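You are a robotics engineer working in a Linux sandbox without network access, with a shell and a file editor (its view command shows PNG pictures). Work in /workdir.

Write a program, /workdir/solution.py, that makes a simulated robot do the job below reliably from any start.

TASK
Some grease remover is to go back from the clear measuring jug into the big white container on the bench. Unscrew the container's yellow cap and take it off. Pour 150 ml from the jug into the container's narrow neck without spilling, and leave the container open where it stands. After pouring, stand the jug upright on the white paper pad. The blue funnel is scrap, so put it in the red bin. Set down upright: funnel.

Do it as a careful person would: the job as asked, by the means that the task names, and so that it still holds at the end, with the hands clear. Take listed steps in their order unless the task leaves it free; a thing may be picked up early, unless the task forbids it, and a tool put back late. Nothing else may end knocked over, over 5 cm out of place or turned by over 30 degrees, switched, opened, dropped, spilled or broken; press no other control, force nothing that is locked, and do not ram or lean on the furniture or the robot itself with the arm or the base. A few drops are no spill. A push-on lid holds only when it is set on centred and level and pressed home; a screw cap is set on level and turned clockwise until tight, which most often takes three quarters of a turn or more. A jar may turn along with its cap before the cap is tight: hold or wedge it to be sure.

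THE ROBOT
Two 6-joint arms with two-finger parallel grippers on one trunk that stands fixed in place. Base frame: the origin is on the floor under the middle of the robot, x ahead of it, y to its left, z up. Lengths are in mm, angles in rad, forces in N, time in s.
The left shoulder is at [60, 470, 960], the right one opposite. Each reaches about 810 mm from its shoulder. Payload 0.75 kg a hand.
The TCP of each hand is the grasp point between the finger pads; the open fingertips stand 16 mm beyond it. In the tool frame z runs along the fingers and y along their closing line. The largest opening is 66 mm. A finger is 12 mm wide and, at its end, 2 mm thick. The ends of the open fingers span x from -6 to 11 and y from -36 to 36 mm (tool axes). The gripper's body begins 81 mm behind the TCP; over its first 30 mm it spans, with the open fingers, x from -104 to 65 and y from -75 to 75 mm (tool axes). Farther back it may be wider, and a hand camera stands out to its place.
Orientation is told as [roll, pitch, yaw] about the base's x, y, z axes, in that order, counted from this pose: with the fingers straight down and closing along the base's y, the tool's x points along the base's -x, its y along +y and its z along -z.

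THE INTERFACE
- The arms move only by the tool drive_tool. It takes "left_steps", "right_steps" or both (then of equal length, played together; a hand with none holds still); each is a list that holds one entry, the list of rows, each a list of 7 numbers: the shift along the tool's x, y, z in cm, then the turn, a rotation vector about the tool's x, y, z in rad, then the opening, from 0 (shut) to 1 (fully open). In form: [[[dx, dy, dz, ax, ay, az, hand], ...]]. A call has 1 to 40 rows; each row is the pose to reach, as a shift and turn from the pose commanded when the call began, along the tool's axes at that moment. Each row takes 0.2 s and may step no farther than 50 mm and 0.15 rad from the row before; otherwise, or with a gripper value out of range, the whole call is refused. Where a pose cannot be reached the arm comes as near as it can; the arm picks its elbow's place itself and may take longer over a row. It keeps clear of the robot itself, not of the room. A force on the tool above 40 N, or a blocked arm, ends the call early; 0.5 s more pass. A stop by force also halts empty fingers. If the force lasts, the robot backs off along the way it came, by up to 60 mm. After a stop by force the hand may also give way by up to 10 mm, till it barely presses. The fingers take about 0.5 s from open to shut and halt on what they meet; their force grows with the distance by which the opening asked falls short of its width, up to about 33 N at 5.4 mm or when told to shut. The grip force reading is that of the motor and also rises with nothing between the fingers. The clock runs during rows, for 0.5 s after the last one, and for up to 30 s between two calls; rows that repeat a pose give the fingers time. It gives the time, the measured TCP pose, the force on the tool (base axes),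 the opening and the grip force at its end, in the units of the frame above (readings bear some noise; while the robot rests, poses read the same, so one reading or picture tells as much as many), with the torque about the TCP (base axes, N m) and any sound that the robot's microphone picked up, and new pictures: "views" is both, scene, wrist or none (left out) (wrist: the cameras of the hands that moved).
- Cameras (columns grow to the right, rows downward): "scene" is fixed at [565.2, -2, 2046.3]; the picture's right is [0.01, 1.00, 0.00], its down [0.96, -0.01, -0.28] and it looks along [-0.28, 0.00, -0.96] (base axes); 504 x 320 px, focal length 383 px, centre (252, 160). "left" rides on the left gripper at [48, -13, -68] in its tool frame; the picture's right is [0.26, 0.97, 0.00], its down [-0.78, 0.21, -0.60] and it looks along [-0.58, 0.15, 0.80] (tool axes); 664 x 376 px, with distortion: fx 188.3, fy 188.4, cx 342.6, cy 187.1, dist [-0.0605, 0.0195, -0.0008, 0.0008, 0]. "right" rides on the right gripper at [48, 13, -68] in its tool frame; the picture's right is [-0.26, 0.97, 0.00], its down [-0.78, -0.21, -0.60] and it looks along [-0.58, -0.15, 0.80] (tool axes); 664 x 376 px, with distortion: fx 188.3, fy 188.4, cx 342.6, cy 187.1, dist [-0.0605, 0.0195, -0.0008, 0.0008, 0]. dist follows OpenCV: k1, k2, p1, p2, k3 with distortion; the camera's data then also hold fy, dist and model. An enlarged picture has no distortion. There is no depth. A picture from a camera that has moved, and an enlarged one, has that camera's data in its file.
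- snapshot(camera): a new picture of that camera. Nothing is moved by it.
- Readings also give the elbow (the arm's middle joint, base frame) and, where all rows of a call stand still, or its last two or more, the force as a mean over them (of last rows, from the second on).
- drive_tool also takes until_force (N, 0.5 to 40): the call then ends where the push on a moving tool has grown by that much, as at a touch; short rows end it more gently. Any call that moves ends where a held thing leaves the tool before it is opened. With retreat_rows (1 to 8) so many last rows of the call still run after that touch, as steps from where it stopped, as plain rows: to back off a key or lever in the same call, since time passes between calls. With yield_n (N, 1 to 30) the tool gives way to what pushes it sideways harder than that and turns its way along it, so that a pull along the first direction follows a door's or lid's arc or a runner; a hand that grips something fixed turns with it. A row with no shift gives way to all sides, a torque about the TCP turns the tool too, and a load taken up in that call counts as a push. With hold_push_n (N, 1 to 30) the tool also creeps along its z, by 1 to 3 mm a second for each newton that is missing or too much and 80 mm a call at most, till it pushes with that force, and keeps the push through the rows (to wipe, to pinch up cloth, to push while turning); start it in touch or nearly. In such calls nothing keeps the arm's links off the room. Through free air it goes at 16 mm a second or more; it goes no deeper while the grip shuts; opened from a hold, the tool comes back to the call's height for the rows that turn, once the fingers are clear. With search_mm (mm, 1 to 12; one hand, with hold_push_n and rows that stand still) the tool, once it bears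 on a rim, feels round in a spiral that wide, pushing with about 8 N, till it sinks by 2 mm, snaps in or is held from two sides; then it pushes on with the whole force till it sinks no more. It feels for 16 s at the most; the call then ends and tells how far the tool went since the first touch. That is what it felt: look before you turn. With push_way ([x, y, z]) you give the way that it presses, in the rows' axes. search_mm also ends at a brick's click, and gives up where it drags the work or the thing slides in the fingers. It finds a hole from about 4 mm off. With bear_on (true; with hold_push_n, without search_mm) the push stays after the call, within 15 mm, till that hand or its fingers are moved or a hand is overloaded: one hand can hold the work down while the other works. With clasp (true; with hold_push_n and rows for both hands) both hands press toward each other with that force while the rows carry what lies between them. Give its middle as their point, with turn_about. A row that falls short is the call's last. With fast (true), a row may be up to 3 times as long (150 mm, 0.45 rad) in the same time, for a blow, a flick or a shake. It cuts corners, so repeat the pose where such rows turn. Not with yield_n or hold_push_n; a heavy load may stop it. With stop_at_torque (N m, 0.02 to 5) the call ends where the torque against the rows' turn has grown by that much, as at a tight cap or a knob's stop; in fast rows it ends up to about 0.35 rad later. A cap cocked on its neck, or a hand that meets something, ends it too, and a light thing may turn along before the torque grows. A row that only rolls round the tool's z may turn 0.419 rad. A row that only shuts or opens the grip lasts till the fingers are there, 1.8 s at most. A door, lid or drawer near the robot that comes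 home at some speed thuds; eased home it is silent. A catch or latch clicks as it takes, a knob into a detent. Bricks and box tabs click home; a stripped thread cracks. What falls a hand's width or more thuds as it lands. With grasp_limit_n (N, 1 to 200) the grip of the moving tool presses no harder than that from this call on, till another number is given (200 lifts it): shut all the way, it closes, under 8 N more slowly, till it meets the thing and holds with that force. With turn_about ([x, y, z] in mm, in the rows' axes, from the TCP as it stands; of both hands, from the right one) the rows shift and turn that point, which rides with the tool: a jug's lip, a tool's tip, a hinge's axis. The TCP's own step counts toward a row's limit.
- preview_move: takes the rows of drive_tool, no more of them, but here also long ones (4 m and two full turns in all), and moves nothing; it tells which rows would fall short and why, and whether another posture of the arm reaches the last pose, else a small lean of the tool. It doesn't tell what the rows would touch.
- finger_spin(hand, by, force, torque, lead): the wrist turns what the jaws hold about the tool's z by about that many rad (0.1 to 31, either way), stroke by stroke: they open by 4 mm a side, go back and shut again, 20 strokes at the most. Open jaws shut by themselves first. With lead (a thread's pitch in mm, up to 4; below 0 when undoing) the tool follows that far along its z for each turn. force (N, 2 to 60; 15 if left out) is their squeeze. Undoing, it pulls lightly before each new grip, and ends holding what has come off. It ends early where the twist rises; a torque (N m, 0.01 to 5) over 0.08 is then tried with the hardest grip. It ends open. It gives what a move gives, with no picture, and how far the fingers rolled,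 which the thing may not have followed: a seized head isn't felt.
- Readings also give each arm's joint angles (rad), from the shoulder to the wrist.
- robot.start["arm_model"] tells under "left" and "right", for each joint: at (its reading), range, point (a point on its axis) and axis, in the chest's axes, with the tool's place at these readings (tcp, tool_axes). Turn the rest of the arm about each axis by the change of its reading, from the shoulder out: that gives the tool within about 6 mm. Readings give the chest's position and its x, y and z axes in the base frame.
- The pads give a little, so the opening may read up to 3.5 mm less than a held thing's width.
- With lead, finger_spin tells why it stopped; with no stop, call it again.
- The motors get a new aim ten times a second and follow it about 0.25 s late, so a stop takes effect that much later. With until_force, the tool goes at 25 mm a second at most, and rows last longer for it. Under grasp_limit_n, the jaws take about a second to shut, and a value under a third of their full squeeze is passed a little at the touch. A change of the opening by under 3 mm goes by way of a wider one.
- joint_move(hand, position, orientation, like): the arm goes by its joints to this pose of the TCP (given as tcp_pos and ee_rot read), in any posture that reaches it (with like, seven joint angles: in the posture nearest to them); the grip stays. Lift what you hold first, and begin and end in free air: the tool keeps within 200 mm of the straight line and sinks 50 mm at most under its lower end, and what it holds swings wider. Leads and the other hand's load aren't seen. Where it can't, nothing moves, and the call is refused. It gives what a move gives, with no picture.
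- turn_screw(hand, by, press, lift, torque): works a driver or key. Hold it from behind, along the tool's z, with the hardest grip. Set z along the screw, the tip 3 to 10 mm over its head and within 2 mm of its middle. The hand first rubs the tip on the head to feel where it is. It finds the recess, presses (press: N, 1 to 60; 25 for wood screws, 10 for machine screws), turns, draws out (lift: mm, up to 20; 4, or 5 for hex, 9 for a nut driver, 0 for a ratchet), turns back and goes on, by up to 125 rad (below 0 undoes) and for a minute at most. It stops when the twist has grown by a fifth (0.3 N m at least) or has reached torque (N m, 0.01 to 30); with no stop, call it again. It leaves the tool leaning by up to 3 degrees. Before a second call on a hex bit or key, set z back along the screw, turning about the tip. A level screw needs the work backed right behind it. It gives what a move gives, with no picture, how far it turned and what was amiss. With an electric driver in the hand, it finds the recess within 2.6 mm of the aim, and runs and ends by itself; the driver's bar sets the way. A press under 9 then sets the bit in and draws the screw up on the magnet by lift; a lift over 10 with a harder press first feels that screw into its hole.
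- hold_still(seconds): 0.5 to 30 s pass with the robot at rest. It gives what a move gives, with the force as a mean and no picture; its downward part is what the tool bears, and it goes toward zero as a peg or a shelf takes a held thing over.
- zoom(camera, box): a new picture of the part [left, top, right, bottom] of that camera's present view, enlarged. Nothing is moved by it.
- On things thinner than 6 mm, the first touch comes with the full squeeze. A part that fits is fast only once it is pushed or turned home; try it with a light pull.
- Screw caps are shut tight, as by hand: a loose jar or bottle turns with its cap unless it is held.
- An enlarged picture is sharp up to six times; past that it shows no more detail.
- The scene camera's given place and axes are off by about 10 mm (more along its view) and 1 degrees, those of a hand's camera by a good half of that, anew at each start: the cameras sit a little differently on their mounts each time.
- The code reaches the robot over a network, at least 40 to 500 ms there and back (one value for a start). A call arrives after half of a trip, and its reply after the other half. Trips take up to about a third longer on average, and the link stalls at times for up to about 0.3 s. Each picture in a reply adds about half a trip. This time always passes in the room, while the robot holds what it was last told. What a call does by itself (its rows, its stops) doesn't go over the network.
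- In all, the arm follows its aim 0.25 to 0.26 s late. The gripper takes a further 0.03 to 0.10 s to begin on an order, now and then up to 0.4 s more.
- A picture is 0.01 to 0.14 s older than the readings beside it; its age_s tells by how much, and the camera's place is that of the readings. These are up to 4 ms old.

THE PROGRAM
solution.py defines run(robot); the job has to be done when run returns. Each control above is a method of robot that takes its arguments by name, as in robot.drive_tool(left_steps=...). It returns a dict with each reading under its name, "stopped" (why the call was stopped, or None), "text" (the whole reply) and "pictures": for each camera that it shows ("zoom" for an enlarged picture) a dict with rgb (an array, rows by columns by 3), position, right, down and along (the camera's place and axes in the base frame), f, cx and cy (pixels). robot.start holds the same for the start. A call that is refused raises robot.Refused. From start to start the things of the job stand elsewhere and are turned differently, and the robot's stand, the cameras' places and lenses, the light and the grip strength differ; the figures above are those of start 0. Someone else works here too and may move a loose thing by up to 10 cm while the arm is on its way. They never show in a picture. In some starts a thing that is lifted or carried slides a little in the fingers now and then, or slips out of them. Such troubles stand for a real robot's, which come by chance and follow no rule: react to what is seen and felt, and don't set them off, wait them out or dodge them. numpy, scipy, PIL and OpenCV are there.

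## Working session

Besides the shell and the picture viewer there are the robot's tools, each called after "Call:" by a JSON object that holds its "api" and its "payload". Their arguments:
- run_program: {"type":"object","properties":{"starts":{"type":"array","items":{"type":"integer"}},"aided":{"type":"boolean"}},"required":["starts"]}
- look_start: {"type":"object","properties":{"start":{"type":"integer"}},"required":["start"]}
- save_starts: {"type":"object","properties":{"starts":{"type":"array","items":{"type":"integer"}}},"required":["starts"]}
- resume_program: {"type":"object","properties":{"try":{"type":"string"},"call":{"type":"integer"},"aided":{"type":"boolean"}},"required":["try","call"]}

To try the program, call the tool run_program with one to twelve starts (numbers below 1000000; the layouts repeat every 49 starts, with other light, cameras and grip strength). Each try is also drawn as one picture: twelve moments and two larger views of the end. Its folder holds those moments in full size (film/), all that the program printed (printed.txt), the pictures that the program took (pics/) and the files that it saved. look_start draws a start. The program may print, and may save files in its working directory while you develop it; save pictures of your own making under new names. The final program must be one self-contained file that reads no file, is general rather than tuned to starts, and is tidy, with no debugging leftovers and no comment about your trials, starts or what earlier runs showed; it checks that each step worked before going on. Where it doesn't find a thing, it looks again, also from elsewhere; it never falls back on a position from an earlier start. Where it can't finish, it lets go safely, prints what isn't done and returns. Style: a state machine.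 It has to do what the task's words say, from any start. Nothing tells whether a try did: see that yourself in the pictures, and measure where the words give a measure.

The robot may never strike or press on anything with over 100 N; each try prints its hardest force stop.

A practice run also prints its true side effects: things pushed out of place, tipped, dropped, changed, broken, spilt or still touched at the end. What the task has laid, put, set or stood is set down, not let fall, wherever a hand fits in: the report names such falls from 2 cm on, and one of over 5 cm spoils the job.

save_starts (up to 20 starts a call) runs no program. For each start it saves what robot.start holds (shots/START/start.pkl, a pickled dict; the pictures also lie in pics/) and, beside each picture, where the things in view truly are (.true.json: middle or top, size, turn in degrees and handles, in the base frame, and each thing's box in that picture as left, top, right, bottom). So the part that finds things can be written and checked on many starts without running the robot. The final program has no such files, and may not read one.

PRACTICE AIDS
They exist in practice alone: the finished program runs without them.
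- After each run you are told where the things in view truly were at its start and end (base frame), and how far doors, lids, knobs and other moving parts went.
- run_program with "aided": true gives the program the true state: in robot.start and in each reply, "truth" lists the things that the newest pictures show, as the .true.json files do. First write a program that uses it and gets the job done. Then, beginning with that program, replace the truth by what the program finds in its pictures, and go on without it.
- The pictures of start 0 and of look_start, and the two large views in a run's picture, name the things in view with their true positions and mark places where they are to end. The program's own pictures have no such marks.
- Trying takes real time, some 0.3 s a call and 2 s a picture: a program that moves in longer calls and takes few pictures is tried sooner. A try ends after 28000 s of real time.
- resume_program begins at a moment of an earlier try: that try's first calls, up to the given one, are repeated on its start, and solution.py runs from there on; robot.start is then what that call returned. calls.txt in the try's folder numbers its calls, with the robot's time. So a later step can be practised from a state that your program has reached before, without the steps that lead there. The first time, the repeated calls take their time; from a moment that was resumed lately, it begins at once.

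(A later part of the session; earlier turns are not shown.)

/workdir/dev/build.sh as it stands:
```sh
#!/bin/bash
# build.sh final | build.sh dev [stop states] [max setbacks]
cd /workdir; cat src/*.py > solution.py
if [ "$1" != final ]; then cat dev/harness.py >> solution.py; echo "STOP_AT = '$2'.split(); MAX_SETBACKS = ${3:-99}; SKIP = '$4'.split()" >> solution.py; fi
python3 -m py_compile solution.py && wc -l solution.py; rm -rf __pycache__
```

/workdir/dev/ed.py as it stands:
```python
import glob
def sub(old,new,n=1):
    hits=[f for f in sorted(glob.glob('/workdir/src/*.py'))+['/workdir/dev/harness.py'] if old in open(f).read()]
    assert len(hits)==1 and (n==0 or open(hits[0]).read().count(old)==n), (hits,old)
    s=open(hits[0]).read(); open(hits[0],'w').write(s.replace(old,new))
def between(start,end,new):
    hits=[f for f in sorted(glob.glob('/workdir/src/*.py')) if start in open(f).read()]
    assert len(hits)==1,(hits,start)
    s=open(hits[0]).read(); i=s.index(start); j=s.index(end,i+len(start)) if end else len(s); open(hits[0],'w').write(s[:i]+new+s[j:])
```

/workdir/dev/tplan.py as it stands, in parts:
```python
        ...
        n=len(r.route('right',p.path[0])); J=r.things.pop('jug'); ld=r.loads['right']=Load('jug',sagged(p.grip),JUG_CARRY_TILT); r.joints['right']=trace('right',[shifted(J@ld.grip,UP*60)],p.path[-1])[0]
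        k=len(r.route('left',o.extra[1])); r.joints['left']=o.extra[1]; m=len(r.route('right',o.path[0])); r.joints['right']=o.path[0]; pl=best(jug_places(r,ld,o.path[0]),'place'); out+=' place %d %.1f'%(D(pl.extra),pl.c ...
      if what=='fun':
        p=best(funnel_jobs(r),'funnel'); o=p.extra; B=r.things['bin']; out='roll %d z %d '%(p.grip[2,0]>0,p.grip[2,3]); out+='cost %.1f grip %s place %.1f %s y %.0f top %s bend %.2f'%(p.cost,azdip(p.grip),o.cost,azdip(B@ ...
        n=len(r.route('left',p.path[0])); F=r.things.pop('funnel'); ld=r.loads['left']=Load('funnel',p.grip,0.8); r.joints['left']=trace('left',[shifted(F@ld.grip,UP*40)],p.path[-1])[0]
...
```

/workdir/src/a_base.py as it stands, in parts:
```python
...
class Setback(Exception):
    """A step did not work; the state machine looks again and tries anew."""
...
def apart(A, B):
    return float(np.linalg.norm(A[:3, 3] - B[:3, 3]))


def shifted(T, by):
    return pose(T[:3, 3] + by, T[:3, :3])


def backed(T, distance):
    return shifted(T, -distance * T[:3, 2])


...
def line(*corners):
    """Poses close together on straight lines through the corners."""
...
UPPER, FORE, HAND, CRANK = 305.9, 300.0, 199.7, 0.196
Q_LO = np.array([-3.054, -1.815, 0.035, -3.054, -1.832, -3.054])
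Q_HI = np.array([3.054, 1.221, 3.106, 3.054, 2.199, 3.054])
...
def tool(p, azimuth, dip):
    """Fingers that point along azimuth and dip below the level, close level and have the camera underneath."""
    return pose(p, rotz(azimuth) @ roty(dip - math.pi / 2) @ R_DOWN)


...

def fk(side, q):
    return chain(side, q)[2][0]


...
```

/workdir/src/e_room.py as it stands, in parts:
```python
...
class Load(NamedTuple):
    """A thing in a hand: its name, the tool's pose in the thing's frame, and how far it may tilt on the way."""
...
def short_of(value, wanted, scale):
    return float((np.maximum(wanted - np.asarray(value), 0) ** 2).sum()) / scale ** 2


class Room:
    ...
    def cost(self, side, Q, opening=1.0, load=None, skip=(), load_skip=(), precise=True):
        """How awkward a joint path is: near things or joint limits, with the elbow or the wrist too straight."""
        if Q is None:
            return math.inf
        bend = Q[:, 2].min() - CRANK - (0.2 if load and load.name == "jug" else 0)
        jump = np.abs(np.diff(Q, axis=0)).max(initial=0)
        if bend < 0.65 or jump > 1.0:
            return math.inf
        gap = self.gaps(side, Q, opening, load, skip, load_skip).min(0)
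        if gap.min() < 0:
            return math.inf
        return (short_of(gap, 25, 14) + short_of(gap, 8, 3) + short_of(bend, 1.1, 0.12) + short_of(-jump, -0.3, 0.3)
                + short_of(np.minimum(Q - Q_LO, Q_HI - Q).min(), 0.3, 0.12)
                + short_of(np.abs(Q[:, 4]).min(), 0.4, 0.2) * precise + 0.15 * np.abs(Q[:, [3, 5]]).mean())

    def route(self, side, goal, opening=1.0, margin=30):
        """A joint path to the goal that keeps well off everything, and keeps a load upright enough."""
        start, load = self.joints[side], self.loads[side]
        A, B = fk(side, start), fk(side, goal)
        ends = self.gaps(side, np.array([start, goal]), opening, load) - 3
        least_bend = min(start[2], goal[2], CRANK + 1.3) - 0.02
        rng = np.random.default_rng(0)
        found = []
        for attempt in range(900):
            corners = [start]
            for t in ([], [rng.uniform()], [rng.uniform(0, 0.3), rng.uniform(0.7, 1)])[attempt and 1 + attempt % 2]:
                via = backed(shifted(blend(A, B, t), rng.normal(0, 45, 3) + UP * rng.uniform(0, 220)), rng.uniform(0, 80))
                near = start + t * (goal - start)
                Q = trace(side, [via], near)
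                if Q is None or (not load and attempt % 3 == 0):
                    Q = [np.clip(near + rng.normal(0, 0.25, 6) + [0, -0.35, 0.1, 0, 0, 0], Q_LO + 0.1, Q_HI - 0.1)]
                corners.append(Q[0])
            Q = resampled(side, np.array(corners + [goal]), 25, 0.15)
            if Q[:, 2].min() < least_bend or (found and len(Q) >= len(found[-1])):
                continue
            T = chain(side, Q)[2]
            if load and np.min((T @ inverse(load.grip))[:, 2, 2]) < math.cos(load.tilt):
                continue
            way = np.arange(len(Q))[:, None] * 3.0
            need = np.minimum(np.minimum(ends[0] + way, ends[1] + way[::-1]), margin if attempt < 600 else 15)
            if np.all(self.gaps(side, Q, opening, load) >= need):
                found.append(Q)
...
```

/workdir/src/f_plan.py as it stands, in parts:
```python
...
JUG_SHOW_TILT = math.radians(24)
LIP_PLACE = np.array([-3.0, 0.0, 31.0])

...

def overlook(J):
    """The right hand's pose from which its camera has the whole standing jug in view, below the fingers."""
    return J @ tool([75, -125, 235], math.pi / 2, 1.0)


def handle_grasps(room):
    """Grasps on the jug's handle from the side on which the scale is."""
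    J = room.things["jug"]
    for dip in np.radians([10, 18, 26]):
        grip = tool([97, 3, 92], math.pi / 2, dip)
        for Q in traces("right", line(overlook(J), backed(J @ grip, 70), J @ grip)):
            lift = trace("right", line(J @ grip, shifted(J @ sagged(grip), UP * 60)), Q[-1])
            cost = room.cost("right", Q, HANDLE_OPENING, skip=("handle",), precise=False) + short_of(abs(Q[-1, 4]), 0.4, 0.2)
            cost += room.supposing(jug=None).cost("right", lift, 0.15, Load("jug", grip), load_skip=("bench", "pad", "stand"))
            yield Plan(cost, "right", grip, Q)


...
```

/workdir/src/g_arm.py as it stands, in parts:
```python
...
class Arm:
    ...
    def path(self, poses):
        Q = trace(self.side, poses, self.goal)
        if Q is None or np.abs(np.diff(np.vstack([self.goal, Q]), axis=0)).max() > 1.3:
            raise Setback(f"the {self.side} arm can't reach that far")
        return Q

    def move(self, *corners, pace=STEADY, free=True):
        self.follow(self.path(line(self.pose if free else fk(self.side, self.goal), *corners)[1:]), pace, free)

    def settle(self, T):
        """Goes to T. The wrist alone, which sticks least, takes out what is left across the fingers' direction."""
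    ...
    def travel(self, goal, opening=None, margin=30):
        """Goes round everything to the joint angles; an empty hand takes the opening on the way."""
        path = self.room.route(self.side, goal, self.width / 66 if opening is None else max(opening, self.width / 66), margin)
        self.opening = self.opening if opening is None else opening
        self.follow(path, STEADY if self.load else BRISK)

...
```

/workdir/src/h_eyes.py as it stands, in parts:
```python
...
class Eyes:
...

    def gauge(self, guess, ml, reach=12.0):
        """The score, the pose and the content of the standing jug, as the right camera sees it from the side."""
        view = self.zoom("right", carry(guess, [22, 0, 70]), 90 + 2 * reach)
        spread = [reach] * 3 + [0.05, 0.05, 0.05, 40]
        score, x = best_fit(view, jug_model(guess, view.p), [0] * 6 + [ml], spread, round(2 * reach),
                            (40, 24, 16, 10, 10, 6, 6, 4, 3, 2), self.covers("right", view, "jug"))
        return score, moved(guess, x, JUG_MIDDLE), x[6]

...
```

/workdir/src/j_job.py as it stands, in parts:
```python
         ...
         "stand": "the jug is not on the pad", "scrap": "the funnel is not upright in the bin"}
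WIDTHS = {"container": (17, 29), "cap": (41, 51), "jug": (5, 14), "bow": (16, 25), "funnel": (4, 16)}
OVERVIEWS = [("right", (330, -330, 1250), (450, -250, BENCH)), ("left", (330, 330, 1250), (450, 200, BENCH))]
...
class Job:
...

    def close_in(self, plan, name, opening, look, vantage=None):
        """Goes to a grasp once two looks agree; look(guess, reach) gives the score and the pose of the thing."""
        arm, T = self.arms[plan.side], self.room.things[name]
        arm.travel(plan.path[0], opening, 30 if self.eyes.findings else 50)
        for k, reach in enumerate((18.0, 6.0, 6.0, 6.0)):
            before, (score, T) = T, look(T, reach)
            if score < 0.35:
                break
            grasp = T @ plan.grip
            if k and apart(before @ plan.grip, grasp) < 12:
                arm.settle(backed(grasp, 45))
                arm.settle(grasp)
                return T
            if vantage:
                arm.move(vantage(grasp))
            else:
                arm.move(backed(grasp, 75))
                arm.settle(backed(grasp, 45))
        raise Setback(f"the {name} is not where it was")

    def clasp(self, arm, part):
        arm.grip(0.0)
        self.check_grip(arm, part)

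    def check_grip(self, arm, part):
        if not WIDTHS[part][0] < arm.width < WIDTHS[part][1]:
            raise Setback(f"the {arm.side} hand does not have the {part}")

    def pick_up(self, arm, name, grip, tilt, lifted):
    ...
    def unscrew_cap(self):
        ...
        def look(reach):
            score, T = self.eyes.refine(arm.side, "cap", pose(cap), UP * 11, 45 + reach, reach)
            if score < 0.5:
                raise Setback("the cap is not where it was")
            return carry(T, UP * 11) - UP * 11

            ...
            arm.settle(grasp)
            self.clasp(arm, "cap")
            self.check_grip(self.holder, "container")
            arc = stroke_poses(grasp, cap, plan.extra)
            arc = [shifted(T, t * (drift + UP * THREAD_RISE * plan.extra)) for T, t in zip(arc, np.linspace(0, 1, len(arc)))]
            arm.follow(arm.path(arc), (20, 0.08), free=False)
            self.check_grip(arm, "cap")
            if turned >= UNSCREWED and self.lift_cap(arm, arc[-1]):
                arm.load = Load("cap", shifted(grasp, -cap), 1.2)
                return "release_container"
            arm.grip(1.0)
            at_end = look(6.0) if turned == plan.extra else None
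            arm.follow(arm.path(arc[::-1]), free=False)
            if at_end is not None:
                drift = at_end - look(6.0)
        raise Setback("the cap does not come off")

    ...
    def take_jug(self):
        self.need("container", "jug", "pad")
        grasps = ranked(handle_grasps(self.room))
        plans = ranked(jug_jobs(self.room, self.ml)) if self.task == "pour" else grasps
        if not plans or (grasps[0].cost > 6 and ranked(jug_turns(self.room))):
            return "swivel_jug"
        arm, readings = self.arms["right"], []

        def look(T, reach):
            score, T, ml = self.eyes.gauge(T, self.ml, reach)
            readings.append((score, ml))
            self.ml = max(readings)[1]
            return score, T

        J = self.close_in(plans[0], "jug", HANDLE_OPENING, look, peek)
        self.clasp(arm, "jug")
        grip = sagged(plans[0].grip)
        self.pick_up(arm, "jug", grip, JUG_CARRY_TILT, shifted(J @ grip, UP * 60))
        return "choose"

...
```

```bash
cd /workdir; cat > /tmp/e.py <<'E'
exec(open('/workdir/dev/ed.py').read())
sub('''def fk(side, q):''','''def outreach(Q):
    """How far the wrist stays from the upright axis of the shoulder, near which the arm loses its way."""
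    return (UPPER * np.sin(Q[:, 1] + CRANK) + FORE * np.sin(Q[:, 1] + Q[:, 2])).min()


def fk(side, q):''')
sub('if bend < 0.65 or jump > 1.0:','if bend < 0.65 or jump > 1.0 or outreach(Q) < 45:')
sub('''+ short_of(np.minimum(Q - Q_LO, Q_HI - Q).min(), 0.3, 0.12)''','''+ short_of(np.minimum(Q - Q_LO, Q_HI - Q).min(), 0.3, 0.12) + short_of(outreach(Q), 100, 30)''')
sub('''        rng = np.random.default_rng(0)
        found = []''','''        least_outreach = min(outreach(np.array([start, goal])), 90) - 5
        rng = np.random.default_rng(0)
        found = []''')
sub('if Q[:, 2].min() < least_bend or (found','if Q[:, 2].min() < least_bend or outreach(Q) < least_outreach or (found')
between('def overlook(J):','def handle_grasps','')
sub('LIP_PLACE = np','JUG_OVERLOOK = tool([78, -118, 215], math.pi / 2, 0.95)\nLIP_PLACE = np')
sub('line(overlook(J), backed','line(J @ JUG_OVERLOOK, backed')
sub('grip = tool([97, 3, 92]','grip = tool([98, 3, 92]')
sub('"jug": (5, 14), "bow": (16, 25), "funnel": (4, 16)','"jug": (2, 14), "bow": (15, 25), "funnel": (2, 18)')
between('    def close_in(','    def clasp(','''    def close_in(self, plan, name, opening, look, vantage=None):
        """Goes to a grasp once two looks agree; look(guess, reach) gives the score and the pose of the thing.

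        The hand looks from just behind the grasp, or else from the vantage, a pose in the thing's frame.
        """
        arm, T = self.arms[plan.side], self.room.things[name]
        arm.travel(plan.path[0], opening, 30 if self.eyes.findings else 50)
        for k, reach in enumerate((18.0, 6.0, 6.0, 6.0)):
            before, (score, T) = T, look(T, reach)
            if score < 0.35:
                break
            grasp = T @ plan.grip
            if k and apart(before @ plan.grip, grasp) < 12:
                if vantage is not None:
                    arm.move(backed(grasp, 70), backed(grasp, 45))
                arm.settle(backed(grasp, 45))
                if vantage is not None:
                    self.eyes.gauge(T, self.ml, 6.0, True)
                arm.settle(grasp)
                return T
            if vantage is None:
                arm.move(backed(grasp, 75))
                arm.settle(backed(grasp, 45))
            else:
                arm.move(T @ vantage)
        raise Setback(f"the {name} is not where it was")

''')
sub('look, peek)','look, JUG_OVERLOOK)')
sub('def gauge(self, guess, ml, reach=12.0):','def gauge(self, guess, ml, reach=12.0, near=False):')
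sub('spread = [reach] * 3 + [0.05, 0.05, 0.05, 40]','spread = [reach] * 3 + ([0.02, 0.02, 0.02, 8] if near else [0.05, 0.05, 0.05, 40])')
sub('''                arm.load = Load("cap", shifted(grasp, -cap), 1.2)''','''                arm.load, self.origins["cap"] = Load("cap", shifted(grasp, -cap), 1.2), arc[-1]''')
E
python3 /tmp/e.py; sed -i "s/D(pl.extra),pl.cost/D(yaw_of(pl.extra)),pl.cost/; s/azdip(B@o.extra\[-1\]),o.extra\[-1\]\[1,3\],azdip(B@o.extra\[0\])/azdip(o.extra[-1]@p.grip),(inverse(B)@o.extra[-1])[1,3],azdip(o.extra[0]@p.grip)/" dev/tplan.py; (timeout 550 python3 dev/tplan.py jug "range(39)" > /tmp/jug.txt 2>&1 &) ; timeout 550 python3 dev/tplan.py fun "range(39)" > /tmp/fun.txt 2>&1; sleep 20; cut -c1-175 /tmp/jug.txt; cut -c1-140 /tmp/fun.txt
```

```text
 0 yaw  -72 direct 8.2 (grasp 3.9) | cost 8.2 dip 18 psi 140 pour 4.1 bend 1.17 q4 0.18 place -70 0.0 routes [31, 22, 15, 11] 0.8s
 1 yaw   91 direct - (grasp inf) turn -91 cost 5.1 dip 90 | cost 4.9 dip 10 psi 130 pour 2.6 bend 1.42 q4 0.21 place -50 0.2 routes [35, 22, 15, 16] 1.6s
 2 yaw  -90 direct 5.3 (grasp 3.1) | cost 5.3 dip 18 psi 150 pour 2.2 bend 1.27 q4 0.17 place -80 0.0 routes [34, 21, 20, 18] 1.1s
 3 yaw   81 direct - (grasp inf) turn -103 cost 5.7 dip 65 | cost 5.6 dip 10 psi 150 pour 3.4 bend 1.17 q4 0.17 place -70 0.1 routes [33, 22, 15, 15] 1.2s
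 4 yaw  -90 direct 7.3 (grasp 3.6) | cost 7.3 dip 18 psi 150 pour 3.7 bend 1.12 q4 0.20 place -60 0.0 routes [37, 20, 21, 15] 1.1s
 5 yaw  -84 direct 9.8 (grasp 2.0) | cost 9.8 dip 18 psi 140 pour 6.8 bend 1.07 q4 0.22 place -90 0.1 routes [32, 20, 22, 21] 1.0s
 6 yaw    7 direct 2.8 (grasp 2.1) | cost 2.8 dip 10 psi 160 pour 0.5 bend 1.46 q4 0.34 place -80 0.2 routes [37, 24, 13, 22] 1.3s
 7 yaw -108 direct 6.2 (grasp 3.8) | cost 6.2 dip 26 psi 150 pour 1.3 bend 1.18 q4 0.36 place -130 0.3 routes [37, 21, 24, 23] 1.0s
 8 yaw  -90 direct - (grasp inf) turn 46 cost 4.8 dip 90 | cost 5.1 dip 10 psi 130 pour 2.9 bend 1.41 q4 0.20 place -90 0.1 routes [31, 22, 17, 21] 1.1s
 9 yaw   21 direct 4.9 (grasp 2.3) | cost 4.9 dip 10 psi 130 pour 2.4 bend 1.43 q4 0.22 place -120 0.2 routes [20, 22, 16, 19] 1.1s
10 yaw   20 direct 6.3 (grasp 2.3) | cost 6.3 dip 10 psi 150 pour 3.8 bend 1.25 q4 0.08 place -110 0.2 routes [19, 21, 16, 18] 1.0s
11 yaw  -48 direct 7.9 (grasp 2.6) | cost 7.9 dip 10 psi 130 pour 5.3 bend 1.15 q4 0.19 place -80 0.1 routes [32, 20, 17, 13] 1.0s
12 yaw  -85 direct - (grasp inf) turn 41 cost 4.6 dip 90 | cost 5.0 dip 10 psi 150 pour 2.8 bend 1.26 q4 0.13 place -70 0.1 routes [31, 22, 16, 15] 1.3s
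13 yaw -100 direct - (grasp inf) turn 78 cost 4.9 dip 90 | cost 3.2 dip 10 psi 160 pour 1.1 bend 1.39 q4 0.24 place -80 0.1 routes [32, 21, 16, 19] 1.4s
14 yaw  147 direct - (grasp inf) turn 103 cost 5.2 dip 90 | cost 5.1 dip 10 psi 130 pour 2.7 bend 1.42 q4 0.20 place -130 0.2 routes [34, 22, 16, 20] 1.4s
15 yaw   98 direct - (grasp inf) turn -98 cost 5.8 dip 65 | cost 7.3 dip 18 psi 140 pour 4.1 bend 1.24 q4 0.18 place -80 0.0 routes [17, 22, 14, 14] 1.5s
16 yaw    0 direct 2.6 (grasp 2.1) | cost 2.6 dip 10 psi 160 pour 0.4 bend 1.36 q4 0.37 place -90 0.0 routes [35, 23, 14, 18] 1.4s
17 yaw  -90 direct 6.8 (grasp 2.2) | cost 6.8 dip 18 psi 140 pour 3.8 bend 1.20 q4 0.17 place -100 0.0 routes [33, 22, 17, 21] 1.4s
18 yaw   -2 direct 5.6 (grasp 2.1) | cost 5.6 dip 18 psi 150 pour 2.4 bend 1.27 q4 0.16 place -90 0.1 routes [19, 21, 13, 20] 1.5s
19 yaw  -94 direct 7.0 (grasp 4.5) | cost 7.0 dip 18 psi 150 pour 2.3 bend 1.26 q4 0.17 place -70 0.0 routes [34, 20, 18, 14] 1.0s
20 yaw  -90 direct 5.5 (grasp 3.2) | cost 5.5 dip 26 psi 150 pour 0.8 bend 1.22 q4 0.35 place -100 0.1 routes [36, 20, 22, 20] 1.1s
21 yaw  126 direct - (grasp inf) turn -126 cost 6.0 dip 65 | cost 6.7 dip 10 psi 130 pour 4.5 bend 1.10 q4 0.34 place -70 0.1 routes [38, 21, 14, 20] 1.4s
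22 yaw   85 direct - (grasp inf) turn -107 cost 5.6 dip 90 | cost 6.2 dip 10 psi 120 pour 3.9 bend 1.34 q4 0.40 place -80 0.2 routes [34, 23, 14, 20] 2.1s
23 yaw  108 direct - (grasp inf) turn -130 cost 5.9 dip 65 | cost 5.6 dip 10 psi 130 pour 3.4 bend 1.19 q4 0.25 place -70 0.2 routes [35, 20, 14, 21] 1.6s
24 yaw  -90 direct 5.6 (grasp 3.6) | cost 5.6 dip 26 psi 150 pour 0.9 bend 1.21 q4 0.35 place -80 0.1 routes [37, 20, 26, 16] 1.5s
25 yaw  -90 direct 6.2 (grasp 2.2) | cost 6.2 dip 10 psi 130 pour 4.0 bend 1.24 q4 0.18 place -80 0.0 routes [34, 20, 14, 17] 1.2s
26 yaw  -50 direct 19.4 (grasp 2.9) | cost 19.4 dip 18 psi 140 pour 15.3 bend 0.88 q4 0.29 place -90 0.2 routes [33, 21, 16, 14] 0.8s
27 yaw  -85 direct - (grasp inf) turn 63 cost 4.8 dip 90 | cost 3.4 dip 10 psi 160 pour 1.2 bend 1.34 q4 0.23 place -90 0.1 routes [32, 21, 16, 23] 2.1s
28 yaw  166 direct - (grasp inf) turn 150 cost 5.6 dip 90 | cost 4.7 dip 10 psi 160 pour 2.5 bend 1.17 q4 0.22 place -70 0.1 routes [31, 20, 16, 16] 1.7s
29 yaw  -85 direct 7.6 (grasp 5.2) | cost 7.6 dip 18 psi 150 pour 2.1 bend 1.24 q4 0.17 place -120 0.2 routes [35, 20, 18, 21] 1.3s
30 yaw -179 direct - (grasp inf) turn 135 cost 5.3 dip 90 | cost 5.9 dip 10 psi 150 pour 3.9 bend 1.23 q4 0.09 place -80 0.1 routes [31, 21, 16, 17] 1.3s
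31 yaw -170 direct - (grasp inf) turn 148 cost 5.5 dip 90 | cost 5.5 dip 10 psi 130 pour 3.2 bend 1.40 q4 0.18 place -70 0.2 routes [33, 22, 15, 19] 1.9s
32 yaw  143 direct - (grasp inf) turn 173 cost 5.7 dip 90 | cost 2.7 dip 10 psi 160 pour 0.7 bend 1.29 q4 0.34 place -80 0.0 routes [30, 23, 16, 16] 1.9s
33 yaw   88 direct - (grasp inf) turn -88 cost 5.6 dip 65 | cost 5.0 dip 10 psi 130 pour 2.6 bend 1.42 q4 0.21 place -70 0.0 routes [18, 22, 15, 13] 1.8s
34 yaw   13 direct 12.8 (grasp 2.2) | cost 12.8 dip 18 psi 140 pour 9.7 bend 0.99 q4 0.25 place -90 0.0 routes [20, 21, 15, 19] 0.8s
35 yaw  103 direct - (grasp inf) turn -125 cost 5.3 dip 90 | cost 5.4 dip 10 psi 150 pour 3.1 bend 1.33 q4 0.10 place -70 0.1 routes [32, 21, 16, 15] 1.3s
36 yaw  -82 direct - (grasp inf) turn 60 cost 4.8 dip 90 | cost 5.4 dip 10 psi 130 pour 3.1 bend 1.40 q4 0.19 place -60 0.2 routes [32, 22, 15, 17] 1.9s
37 yaw  157 direct - (grasp inf) turn 93 cost 5.3 dip 90 | cost 8.2 dip 18 psi 140 pour 5.2 bend 1.14 q4 0.20 place -80 0.0 routes [32, 21, 21, 14] 1.8s
38 yaw   -9 direct 5.1 (grasp 2.1) | cost 5.1 dip 10 psi 150 pour 2.9 bend 1.29 q4 0.12 place -100 0.1 routes [35, 22, 14, 23] 1.1s
 0 roll 1 z 108 cost 4.4 grip (150, 50) place 4.2 (-70, 50) y 20 top (-70, 30) bend 1.07 gap 8 routes [17, 16] 8.3s
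 1 roll 1 z 108 cost 4.9 grip (30, 50) place 4.8 (-90, 50) y 20 top (-90, 30) bend 1.15 gap 11 routes [19, 24] 8.9s
 2 roll 1 z 108 cost 5.0 grip (45, 50) place 5.0 (-90, 50) y 20 top (-90, 30) bend 1.07 gap 11 routes [17, 24] 9.3s
 3 roll 1 z 117 cost 21.6 grip (-15, 35) place 19.2 (-80, 35) y 36 top (-80, 15) bend 0.86 gap 10 routes [26, 20] 4.1s
 4 roll 1 z 108 cost 4.4 grip (30, 50) place 4.3 (-100, 50) y 20 top (-100, 30) bend 1.18 gap 10 routes [18, 14] 10.1s
 5 roll 1 z 117 cost 16.6 grip (-30, 35) place 14.2 (-80, 35) y 36 top (-80, 15) bend 0.95 gap 10 routes [19, 14] 4.6s
 6 roll 1 z 108 cost 5.0 grip (45, 50) place 4.8 (-70, 50) y 20 top (-70, 30) bend 1.02 gap 10 routes [27, 21] 8.3s
 7 roll 1 z 108 cost 5.2 grip (150, 50) place 5.0 (-90, 50) y 20 top (-90, 30) bend 1.08 gap 11 routes [20, 15] 9.1s
 8 roll 1 z 108 cost 4.9 grip (-30, 50) place 4.7 (-90, 50) y 20 top (-90, 30) bend 1.12 gap 11 routes [23, 17] 9.3s
 9 roll 1 z 108 cost 5.3 grip (150, 50) place 5.1 (-90, 50) y 20 top (-90, 30) bend 1.19 gap 11 routes [18, 15] 9.7s
10 roll 1 z 117 cost 11.3 grip (-30, 42) place 8.9 (-80, 42) y 36 top (-80, 22) bend 1.04 gap 10 routes [17, 15] 6.8s
11 roll 1 z 108 cost 7.2 grip (-15, 50) place 7.1 (-60, 50) y 36 top (-60, 30) bend 1.04 gap 11 routes [18, 15] 7.3s
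12 roll 1 z 117 cost 15.6 grip (-15, 35) place 13.2 (-80, 35) y 36 top (-80, 15) bend 0.98 gap 10 routes [29, 14] 3.7s
13 roll 1 z 108 cost 3.5 grip (150, 50) place 3.4 (-80, 50) y 20 top (-80, 30) bend 1.12 gap 10 routes [17, 16] 10.2s
14 roll 1 z 108 cost 5.1 grip (150, 50) place 4.9 (-90, 50) y 20 top (-90, 30) bend 1.14 gap 11 routes [21, 14] 9.1s
15 roll 1 z 117 cost 12.9 grip (0, 35) place 10.6 (-70, 35) y 36 top (-70, 15) bend 1.03 gap 10 routes [18, 16] 4.6s
16 roll 1 z 108 cost 6.2 grip (0, 50) place 6.1 (-70, 50) y 20 top (-70, 30) bend 0.97 gap 11 routes [21, 15] 8.1s
17 roll 1 z 108 cost 8.8 grip (-30, 42) place 8.7 (-90, 42) y 36 top (-90, 22) bend 0.99 gap 11 routes [19, 21] 7.4s
18 roll 1 z 108 cost 4.1 grip (-15, 50) place 3.9 (-80, 50) y 20 top (-80, 30) bend 1.08 gap 10 routes [26, 25] 9.5s
19 roll 1 z 108 cost 3.6 grip (-30, 50) place 3.4 (-80, 50) y 20 top (-80, 30) bend 1.09 gap 10 routes [16, 15] 9.7s
20 roll 1 z 108 cost 4.9 grip (30, 50) place 4.8 (-90, 50) y 20 top (-90, 30) bend 1.16 gap 11 routes [17, 20] 8.8s
21 roll 1 z 108 cost 3.4 grip (-30, 50) place 3.3 (-80, 50) y 20 top (-80, 30) bend 1.09 gap 10 routes [19, 15] 10.3s
22 roll 1 z 108 cost 6.7 grip (-15, 50) place 6.5 (-90, 50) y 36 top (-90, 30) bend 1.03 gap 11 routes [25, 21] 9.4s
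23 roll 1 z 108 cost 5.2 grip (45, 50) place 5.1 (-90, 50) y 20 top (-90, 30) bend 1.23 gap 11 routes [18, 24] 9.9s
24 roll 1 z 108 cost 3.6 grip (-30, 50) place 3.4 (-80, 50) y 20 top (-80, 30) bend 1.14 gap 10 routes [17, 14] 10.5s
25 roll 1 z 108 cost 3.6 grip (150, 50) place 3.5 (-80, 50) y 20 top (-80, 30) bend 1.08 gap 10 routes [17, 17] 9.3s
26 roll 1 z 117 cost 21.9 grip (15, 35) place 19.4 (-70, 35) y 36 top (-70, 15) bend 0.84 gap 10 routes [27, 16] 3.5s
27 roll 1 z 108 cost 5.9 grip (-30, 50) place 5.7 (-90, 50) y 36 top (-90, 30) bend 1.05 gap 11 routes [21, 16] 8.5s
28 roll 1 z 108 cost 8.1 grip (-15, 42) place 7.9 (-80, 42) y 20 top (-80, 22) bend 0.97 gap 10 routes [27, 26] 7.2s
29 roll 1 z 108 cost 3.4 grip (-30, 50) place 3.3 (-90, 50) y 20 top (-90, 30) bend 1.24 gap 11 routes [15, 15] 10.0s
30 roll 1 z 108 cost 7.1 grip (-15, 50) place 7.0 (-60, 50) y 36 top (-60, 30) bend 1.05 gap 11 routes [17, 16] 6.8s
31 roll 1 z 108 cost 4.9 grip (30, 50) place 4.8 (-90, 50) y 20 top (-90, 30) bend 1.09 gap 11 routes [15, 16] 8.8s
32 roll 1 z 108 cost 8.0 grip (45, 42) place 7.7 (-70, 42) y 36 top (-70, 22) bend 1.10 gap 10 routes [23, 15] 6.0s
33 roll 1 z 108 cost 5.1 grip (150, 50) place 5.0 (-90, 50) y 20 top (-90, 30) bend 1.15 gap 11 routes [18, 17] 8.3s
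34 roll 1 z 117 cost 26.4 grip (15, 35) place 24.0 (-80, 35) y 36 top (-80, 15) bend 0.79 gap 10 routes [20, 14] 2.7s
35 roll 1 z 117 cost 13.3 grip (-30, 42) place 10.9 (-80, 42) y 36 top (-80, 22) bend 0.97 gap 10 routes [20, 16] 4.9s
36 roll 1 z 108 cost 5.1 grip (-150, 50) place 4.9 (-90, 50) y 20 top (-90, 30) bend 1.10 gap 11 routes [22, 16] 7.7s
37 roll 1 z 117 cost 21.2 grip (0, 35) place 18.8 (-80, 35) y 36 top (-80, 15) bend 0.87 gap 10 routes [27, 20] 2.8s
38 roll 1 z 117 cost 14.8 grip (150, 35) place 12.4 (-80, 35) y 36 top (-80, 15) bend 1.01 gap 9 routes [21, 23] 4.5s
```

```bash
cd /workdir; dev/build.sh dev "" 3 "open pour"
```

```text
1939 solution.py
```

Call:
{"api": "run_program", "payload": {"starts": [3,6,12,15,30,34], "aided": true}}

```text
start 3: the program ran to its end; ended at 140 s after 66 calls; force stops 0; side effects: none; picture: runs/031_start3/film.png
truly, at the start (base frame, mm): grease remover container middle [380.0, 0.0, 941.0], turned 90.0 degrees; measuring jug middle [395.0, -270.0, 872.0], turned 81.0 degrees; inspection pad middle [570.0, -256.0, 804.0], turned 0.0 degrees; funnel middle [400.0, 234.0, 862.0], turned 21.0 degrees; reject bin top [535.0, -40.0, 804.0], turned 0.0 degrees; steel ring middle [657.0, 440.0, 893.0], turned -20.0 degrees
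truly, at the end (base frame, mm): grease remover container middle [380.0, 0.0, 941.0], turned 90.0 degrees; measuring jug middle [395.0, -300.0, 872.0], turned -113.0 degrees; inspection pad middle [570.0, -256.0, 804.0], turned 0.0 degrees; funnel middle [400.0, 234.0, 862.0], turned 21.0 degrees; reject bin top [535.0, -40.0, 804.0], turned 0.0 degrees; lid middle [380.0, 0.0, 1075.0], turned 90.0 degrees; tool drawer middle [453.0, -180.0, 687.0], slid to 0.0 (shut 0.0, open 360.0); air valve middle [642.0, -500.0, 860.0], turned to 0.0 degrees (shut 0.0, open 90.0); reject bin middle [535.0, -40.0, 862.0], turned 0.0 degrees
truly, parts that move: height gauge lever turns from 0 (shut) to 60 (open) degrees: -0 at the start, -0 to -0 on the way, -0 at the end; tool drawer slides from 0 (shut) to 360 (open) mm: 0 at the start, 0 to 0 on the way, 0 at the end; gauge platen slides from 0 (shut) to 55 (open) mm: -0 at the start, -0 to -0 on the way, -0 at the end; air valve turns from 0 (shut) to 90 (open) degrees: 0 at the start, 0 to 0 on the way, 0 at the end; mastering button slides from 0 (shut) to 4 (open) mm: -0 at the start, -0 to -0 on the way, -0 at the end
#33 take_jug: Setback: the jug is not where it was
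#44 take_jug: Setback: the jug is not where it was
#55 take_jug: Setback: the jug is not where it was
#66 take_jug: the jug is not where it was
Not done: the jug is not on the pad
Not done: the funnel is not upright in the bin
Poured 0 ml
ml None 451.6545479067636 real 218

start 6: the program ran to its end; ended at 155 s after 93 calls; force stops 0; side effects: none; picture: runs/031_start6/film.png
truly, at the start (base frame, mm): grease remover container middle [283.0, -56.0, 941.0], turned -92.0 degrees; measuring jug middle [305.0, -243.0, 872.0], turned 7.0 degrees; inspection pad middle [410.0, -480.0, 804.0], turned 126.0 degrees; funnel middle [331.0, 193.0, 862.0], turned -50.0 degrees; reject bin top [467.0, -40.0, 804.0], turned 0.0 degrees; steel ring middle [607.0, 440.0, 893.0], turned -20.0 degrees; air valve middle [592.0, -500.0, 860.0], turned to 0.0 degrees (shut 0.0, open 90.0); lid middle [283.0, -56.0, 1075.0], turned -92.0 degrees
truly, at the end (base frame, mm): grease remover container middle [283.0, -56.0, 941.0], turned -92.0 degrees; measuring jug middle [418.0, -485.0, 881.0], turned -81.0 degrees; inspection pad middle [410.0, -480.0, 804.0], turned 126.0 degrees; funnel middle [463.0, -35.0, 866.0], turned -116.0 degrees
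truly, parts that move: air valve turns from 0 (shut) to 90 (open) degrees: 0 at the start, 0 to 0 on the way, 0 at the end; emergency stop button slides from 0 (shut) to 8 (open) mm: 0 at the start, 0 to 0 on the way, 0 at the end; belt speed dial turns from 0 (shut) to 120 (open) degrees: 60 at the start, 60 to 60 on the way, 60 at the end; height gauge lever turns from 0 (shut) to 60 (open) degrees: -0 at the start, -0 to -0 on the way, -0 at the end; reset button slides from 0 (shut) to 4 (open) mm: -0 at the start, -0 to -0 on the way, -0 at the end; mastering button slides from 0 (shut) to 4 (open) mm: -0 at the start, -0 to -0 on the way, -0 at the end; tool drawer slides from 0 (shut) to 360 (open) mm: 0 at the start, 0 to 0 on the way, 0 at the end; gauge platen slides from 0 (shut) to 55 (open) mm: -0 at the start, -0 to -0 on the way, -0 at the end
Poured 0 ml
ml None 306.85626689453903 real 246

start 12: the program ran to its end; ended at 181 s after 116 calls; force stops 0; side effects: none; picture: runs/031_start12/film.png
truly, at the start (base frame, mm): grease remover container middle [360.0, 0.0, 941.0], turned 90.0 degrees; measuring jug middle [350.0, -287.0, 872.0], turned -85.0 degrees; inspection pad middle [527.0, -269.0, 804.0], turned -13.0 degrees; funnel middle [523.0, 193.0, 862.0], turned 8.0 degrees; reject bin top [515.0, -40.0, 804.0], turned 0.0 degrees; steel ring middle [657.0, 440.0, 893.0], turned -20.0 degrees
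truly, at the end (base frame, mm): grease remover container middle [360.0, 0.0, 941.0], turned 90.0 degrees; measuring jug middle [525.0, -263.0, 881.0], turned -81.0 degrees; inspection pad middle [527.0, -269.0, 804.0], turned -13.0 degrees; funnel middle [518.0, -21.0, 866.0], turned -65.0 degrees; reject bin top [515.0, -40.0, 804.0], turned 0.0 degrees
truly, parts that move: air valve turns from 0 (shut) to 90 (open) degrees: 0 at the start, 0 to 0 on the way, 0 at the end; tool drawer slides from 0 (shut) to 360 (open) mm: 0 at the start, 0 to 0 on the way, 0 at the end; height gauge lever turns from 0 (shut) to 60 (open) degrees: -0 at the start, -0 to -0 on the way, -0 at the end; belt speed dial turns from 0 (shut) to 120 (open) degrees: 60 at the start, 60 to 60 on the way, 60 at the end; emergency stop button slides from 0 (shut) to 8 (open) mm: 0 at the start, 0 to 0 on the way, 0 at the end; reset button slides from 0 (shut) to 4 (open) mm: -0 at the start, -0 to -0 on the way, -0 at the end; mastering button slides from 0 (shut) to 4 (open) mm: -0 at the start, -0 to -0 on the way, -0 at the end; gauge platen slides from 0 (shut) to 55 (open) mm: -0 at the start, -0 to -0 on the way, -0 at the end
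Poured 0 ml
ml None 302.659176637964 real 284

start 15: the program ran to its end; ended at 221 s after 116 calls; force stops 0; side effects: none; picture: runs/031_start15/film.png
truly, at the start (base frame, mm): grease remover container middle [397.0, 6.0, 941.0], turned -87.0 degrees; measuring jug middle [382.0, -248.0, 872.0], turned 98.0 degrees; inspection pad middle [594.0, -275.0, 804.0], turned 2.0 degrees; funnel middle [495.0, 328.0, 862.0], turned -99.0 degrees; reject bin top [562.0, 10.0, 804.0], turned 0.0 degrees
truly, at the end (base frame, mm): grease remover container middle [397.0, 6.0, 941.0], turned -87.0 degrees; measuring jug middle [608.0, -288.0, 881.0], turned -83.0 degrees; inspection pad middle [594.0, -275.0, 804.0], turned 2.0 degrees; funnel middle [562.0, 29.0, 866.0], turned -74.0 degrees
truly, parts that move: tool drawer slides from 0 (shut) to 360 (open) mm: 0 at the start, 0 to 0 on the way, 0 at the end; height gauge lever turns from 0 (shut) to 60 (open) degrees: -0 at the start, -0 to -0 on the way, -0 at the end; gauge platen slides from 0 (shut) to 55 (open) mm: -0 at the start, -0 to -0 on the way, -0 at the end; air valve turns from 0 (shut) to 90 (open) degrees: 0 at the start, 0 to 0 on the way, 0 at the end; emergency stop button slides from 0 (shut) to 8 (open) mm: 0 at the start, 0 to 0 on the way, 0 at the end; belt speed dial turns from 0 (shut) to 120 (open) degrees: 60 at the start, 60 to 60 on the way, 60 at the end; reset button slides from 0 (shut) to 4 (open) mm: -0 at the start, -0 to -0 on the way, -0 at the end; main switch turns from 0 (shut) to 90 (open) degrees: 90 at the start, 90 to 90 on the way, 90 at the end
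Poured 0 ml
ml None 245.29032049753687 real 333

start 30: the program ran to its end; ended at 269 s after 132 calls; force stops 0; side effects: none; picture: runs/031_start30/film.png
truly, at the start (base frame, mm): grease remover container middle [356.0, 23.0, 941.0], turned 124.0 degrees; measuring jug middle [354.0, -272.0, 872.0], turned -179.0 degrees; inspection pad middle [537.0, -317.0, 804.0], turned -11.0 degrees; funnel middle [449.0, 344.0, 862.0], turned -108.0 degrees; reject bin top [555.0, 42.0, 804.0], turned 0.0 degrees; steel ring middle [657.0, 490.0, 893.0], turned -20.0 degrees
truly, at the end (base frame, mm): grease remover container middle [356.0, 23.0, 941.0], turned 124.0 degrees; measuring jug middle [571.0, -361.0, 881.0], turned -81.0 degrees; inspection pad middle [541.0, -319.0, 804.0], turned -12.0 degrees; funnel middle [449.0, 344.0, 862.0], turned -108.0 degrees; reject bin top [555.0, 42.0, 804.0], turned 0.0 degrees; air valve middle [642.0, -450.0, 860.0], turned to 0.0 degrees (shut 0.0, open 90.0); sponge middle [725.0, -303.0, 816.0]; emergency stop button middle [825.0, -360.0, 889.0], slid to 0.0 (shut 0.0, open 8.0); belt speed dial middle [825.0, -265.0, 870.0], turned to 60.0 degrees (shut 0.0, open 120.0); nail brush middle [750.0, -178.0, 817.0], turned -88.0 degrees
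truly, parts that move: tool drawer slides from 0 (shut) to 360 (open) mm: 0 at the start, 0 to 0 on the way, 0 at the end; air valve turns from 0 (shut) to 90 (open) degrees: 0 at the start, 0 to 0 on the way, 0 at the end; emergency stop button slides from 0 (shut) to 8 (open) mm: 0 at the start, 0 to 0 on the way, 0 at the end; belt speed dial turns from 0 (shut) to 120 (open) degrees: 60 at the start, 60 to 60 on the way, 60 at the end; reset button slides from 0 (shut) to 4 (open) mm: -0 at the start, -0 to -0 on the way, -0 at the end; mastering button slides from 0 (shut) to 4 (open) mm: -0 at the start, -0 to -0 on the way, -0 at the end; main switch turns from 0 (shut) to 90 (open) degrees: 90 at the start, 90 to 90 on the way, 90 at the end; gauge start button slides from 0 (shut) to 4 (open) mm: -0 at the start, -0 to -0 on the way, -0 at the end
#37 take_jug: Setback: the right hand does not have the jug
#56 take_jug: Setback: the right hand does not have the jug
#76 take_jug: Setback: the right arm did not get through: stopped in row 7 (right hand): the held thing left the tool; the commanded pose is now the measured one
#132 take_jug: the right arm can't reach that far
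Not done: the jug is not on the pad
Not done: the funnel is not upright in the bin
Poured 0 ml
ml None 272.0039874798167 real 395

start 34: the program ran to its end; ended at 165 s after 105 calls; force stops 0; side effects: none; picture: runs/031_start34/film.png
truly, at the start (base frame, mm): grease remover container middle [421.0, 50.0, 941.0], turned 90.0 degrees; measuring jug middle [403.0, -217.0, 872.0], turned 13.0 degrees; inspection pad middle [570.0, -388.0, 804.0], turned -13.0 degrees; funnel middle [516.0, 277.0, 862.0], turned -109.0 degrees; reject bin top [576.0, 10.0, 804.0], turned 0.0 degrees; lid middle [421.0, 50.0, 1075.0], turned 90.0 degrees
truly, at the end (base frame, mm): grease remover container middle [420.0, 49.0, 941.0], turned 89.0 degrees; measuring jug middle [578.0, -398.0, 881.0], turned -71.0 degrees; inspection pad middle [570.0, -388.0, 804.0], turned -13.0 degrees; funnel middle [576.0, 32.0, 866.0], turned -81.0 degrees; reject bin top [576.0, 10.0, 804.0], turned 0.0 degrees
truly, parts that move: air valve turns from 0 (shut) to 90 (open) degrees: 0 at the start, 0 to 0 on the way, 0 at the end; tool drawer slides from 0 (shut) to 360 (open) mm: 0 at the start, 0 to 0 on the way, 0 at the end; emergency stop button slides from 0 (shut) to 8 (open) mm: 0 at the start, 0 to 0 on the way, 0 at the end; height gauge lever turns from 0 (shut) to 60 (open) degrees: -0 at the start, -0 to -0 on the way, -0 at the end; belt speed dial turns from 0 (shut) to 120 (open) degrees: 60 at the start, 60 to 60 on the way, 60 at the end; reset button slides from 0 (shut) to 4 (open) mm: -0 at the start, -0 to -0 on the way, -0 at the end; gauge platen slides from 0 (shut) to 55 (open) mm: -0 at the start, -0 to -0 on the way, -0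 at the end; main switch turns from 0 (shut) to 90 (open) degrees: 90 at the start, 90 to 90 on the way, 90 at the end
Poured 0 ml
ml None 438.50342330287674 real 276
```

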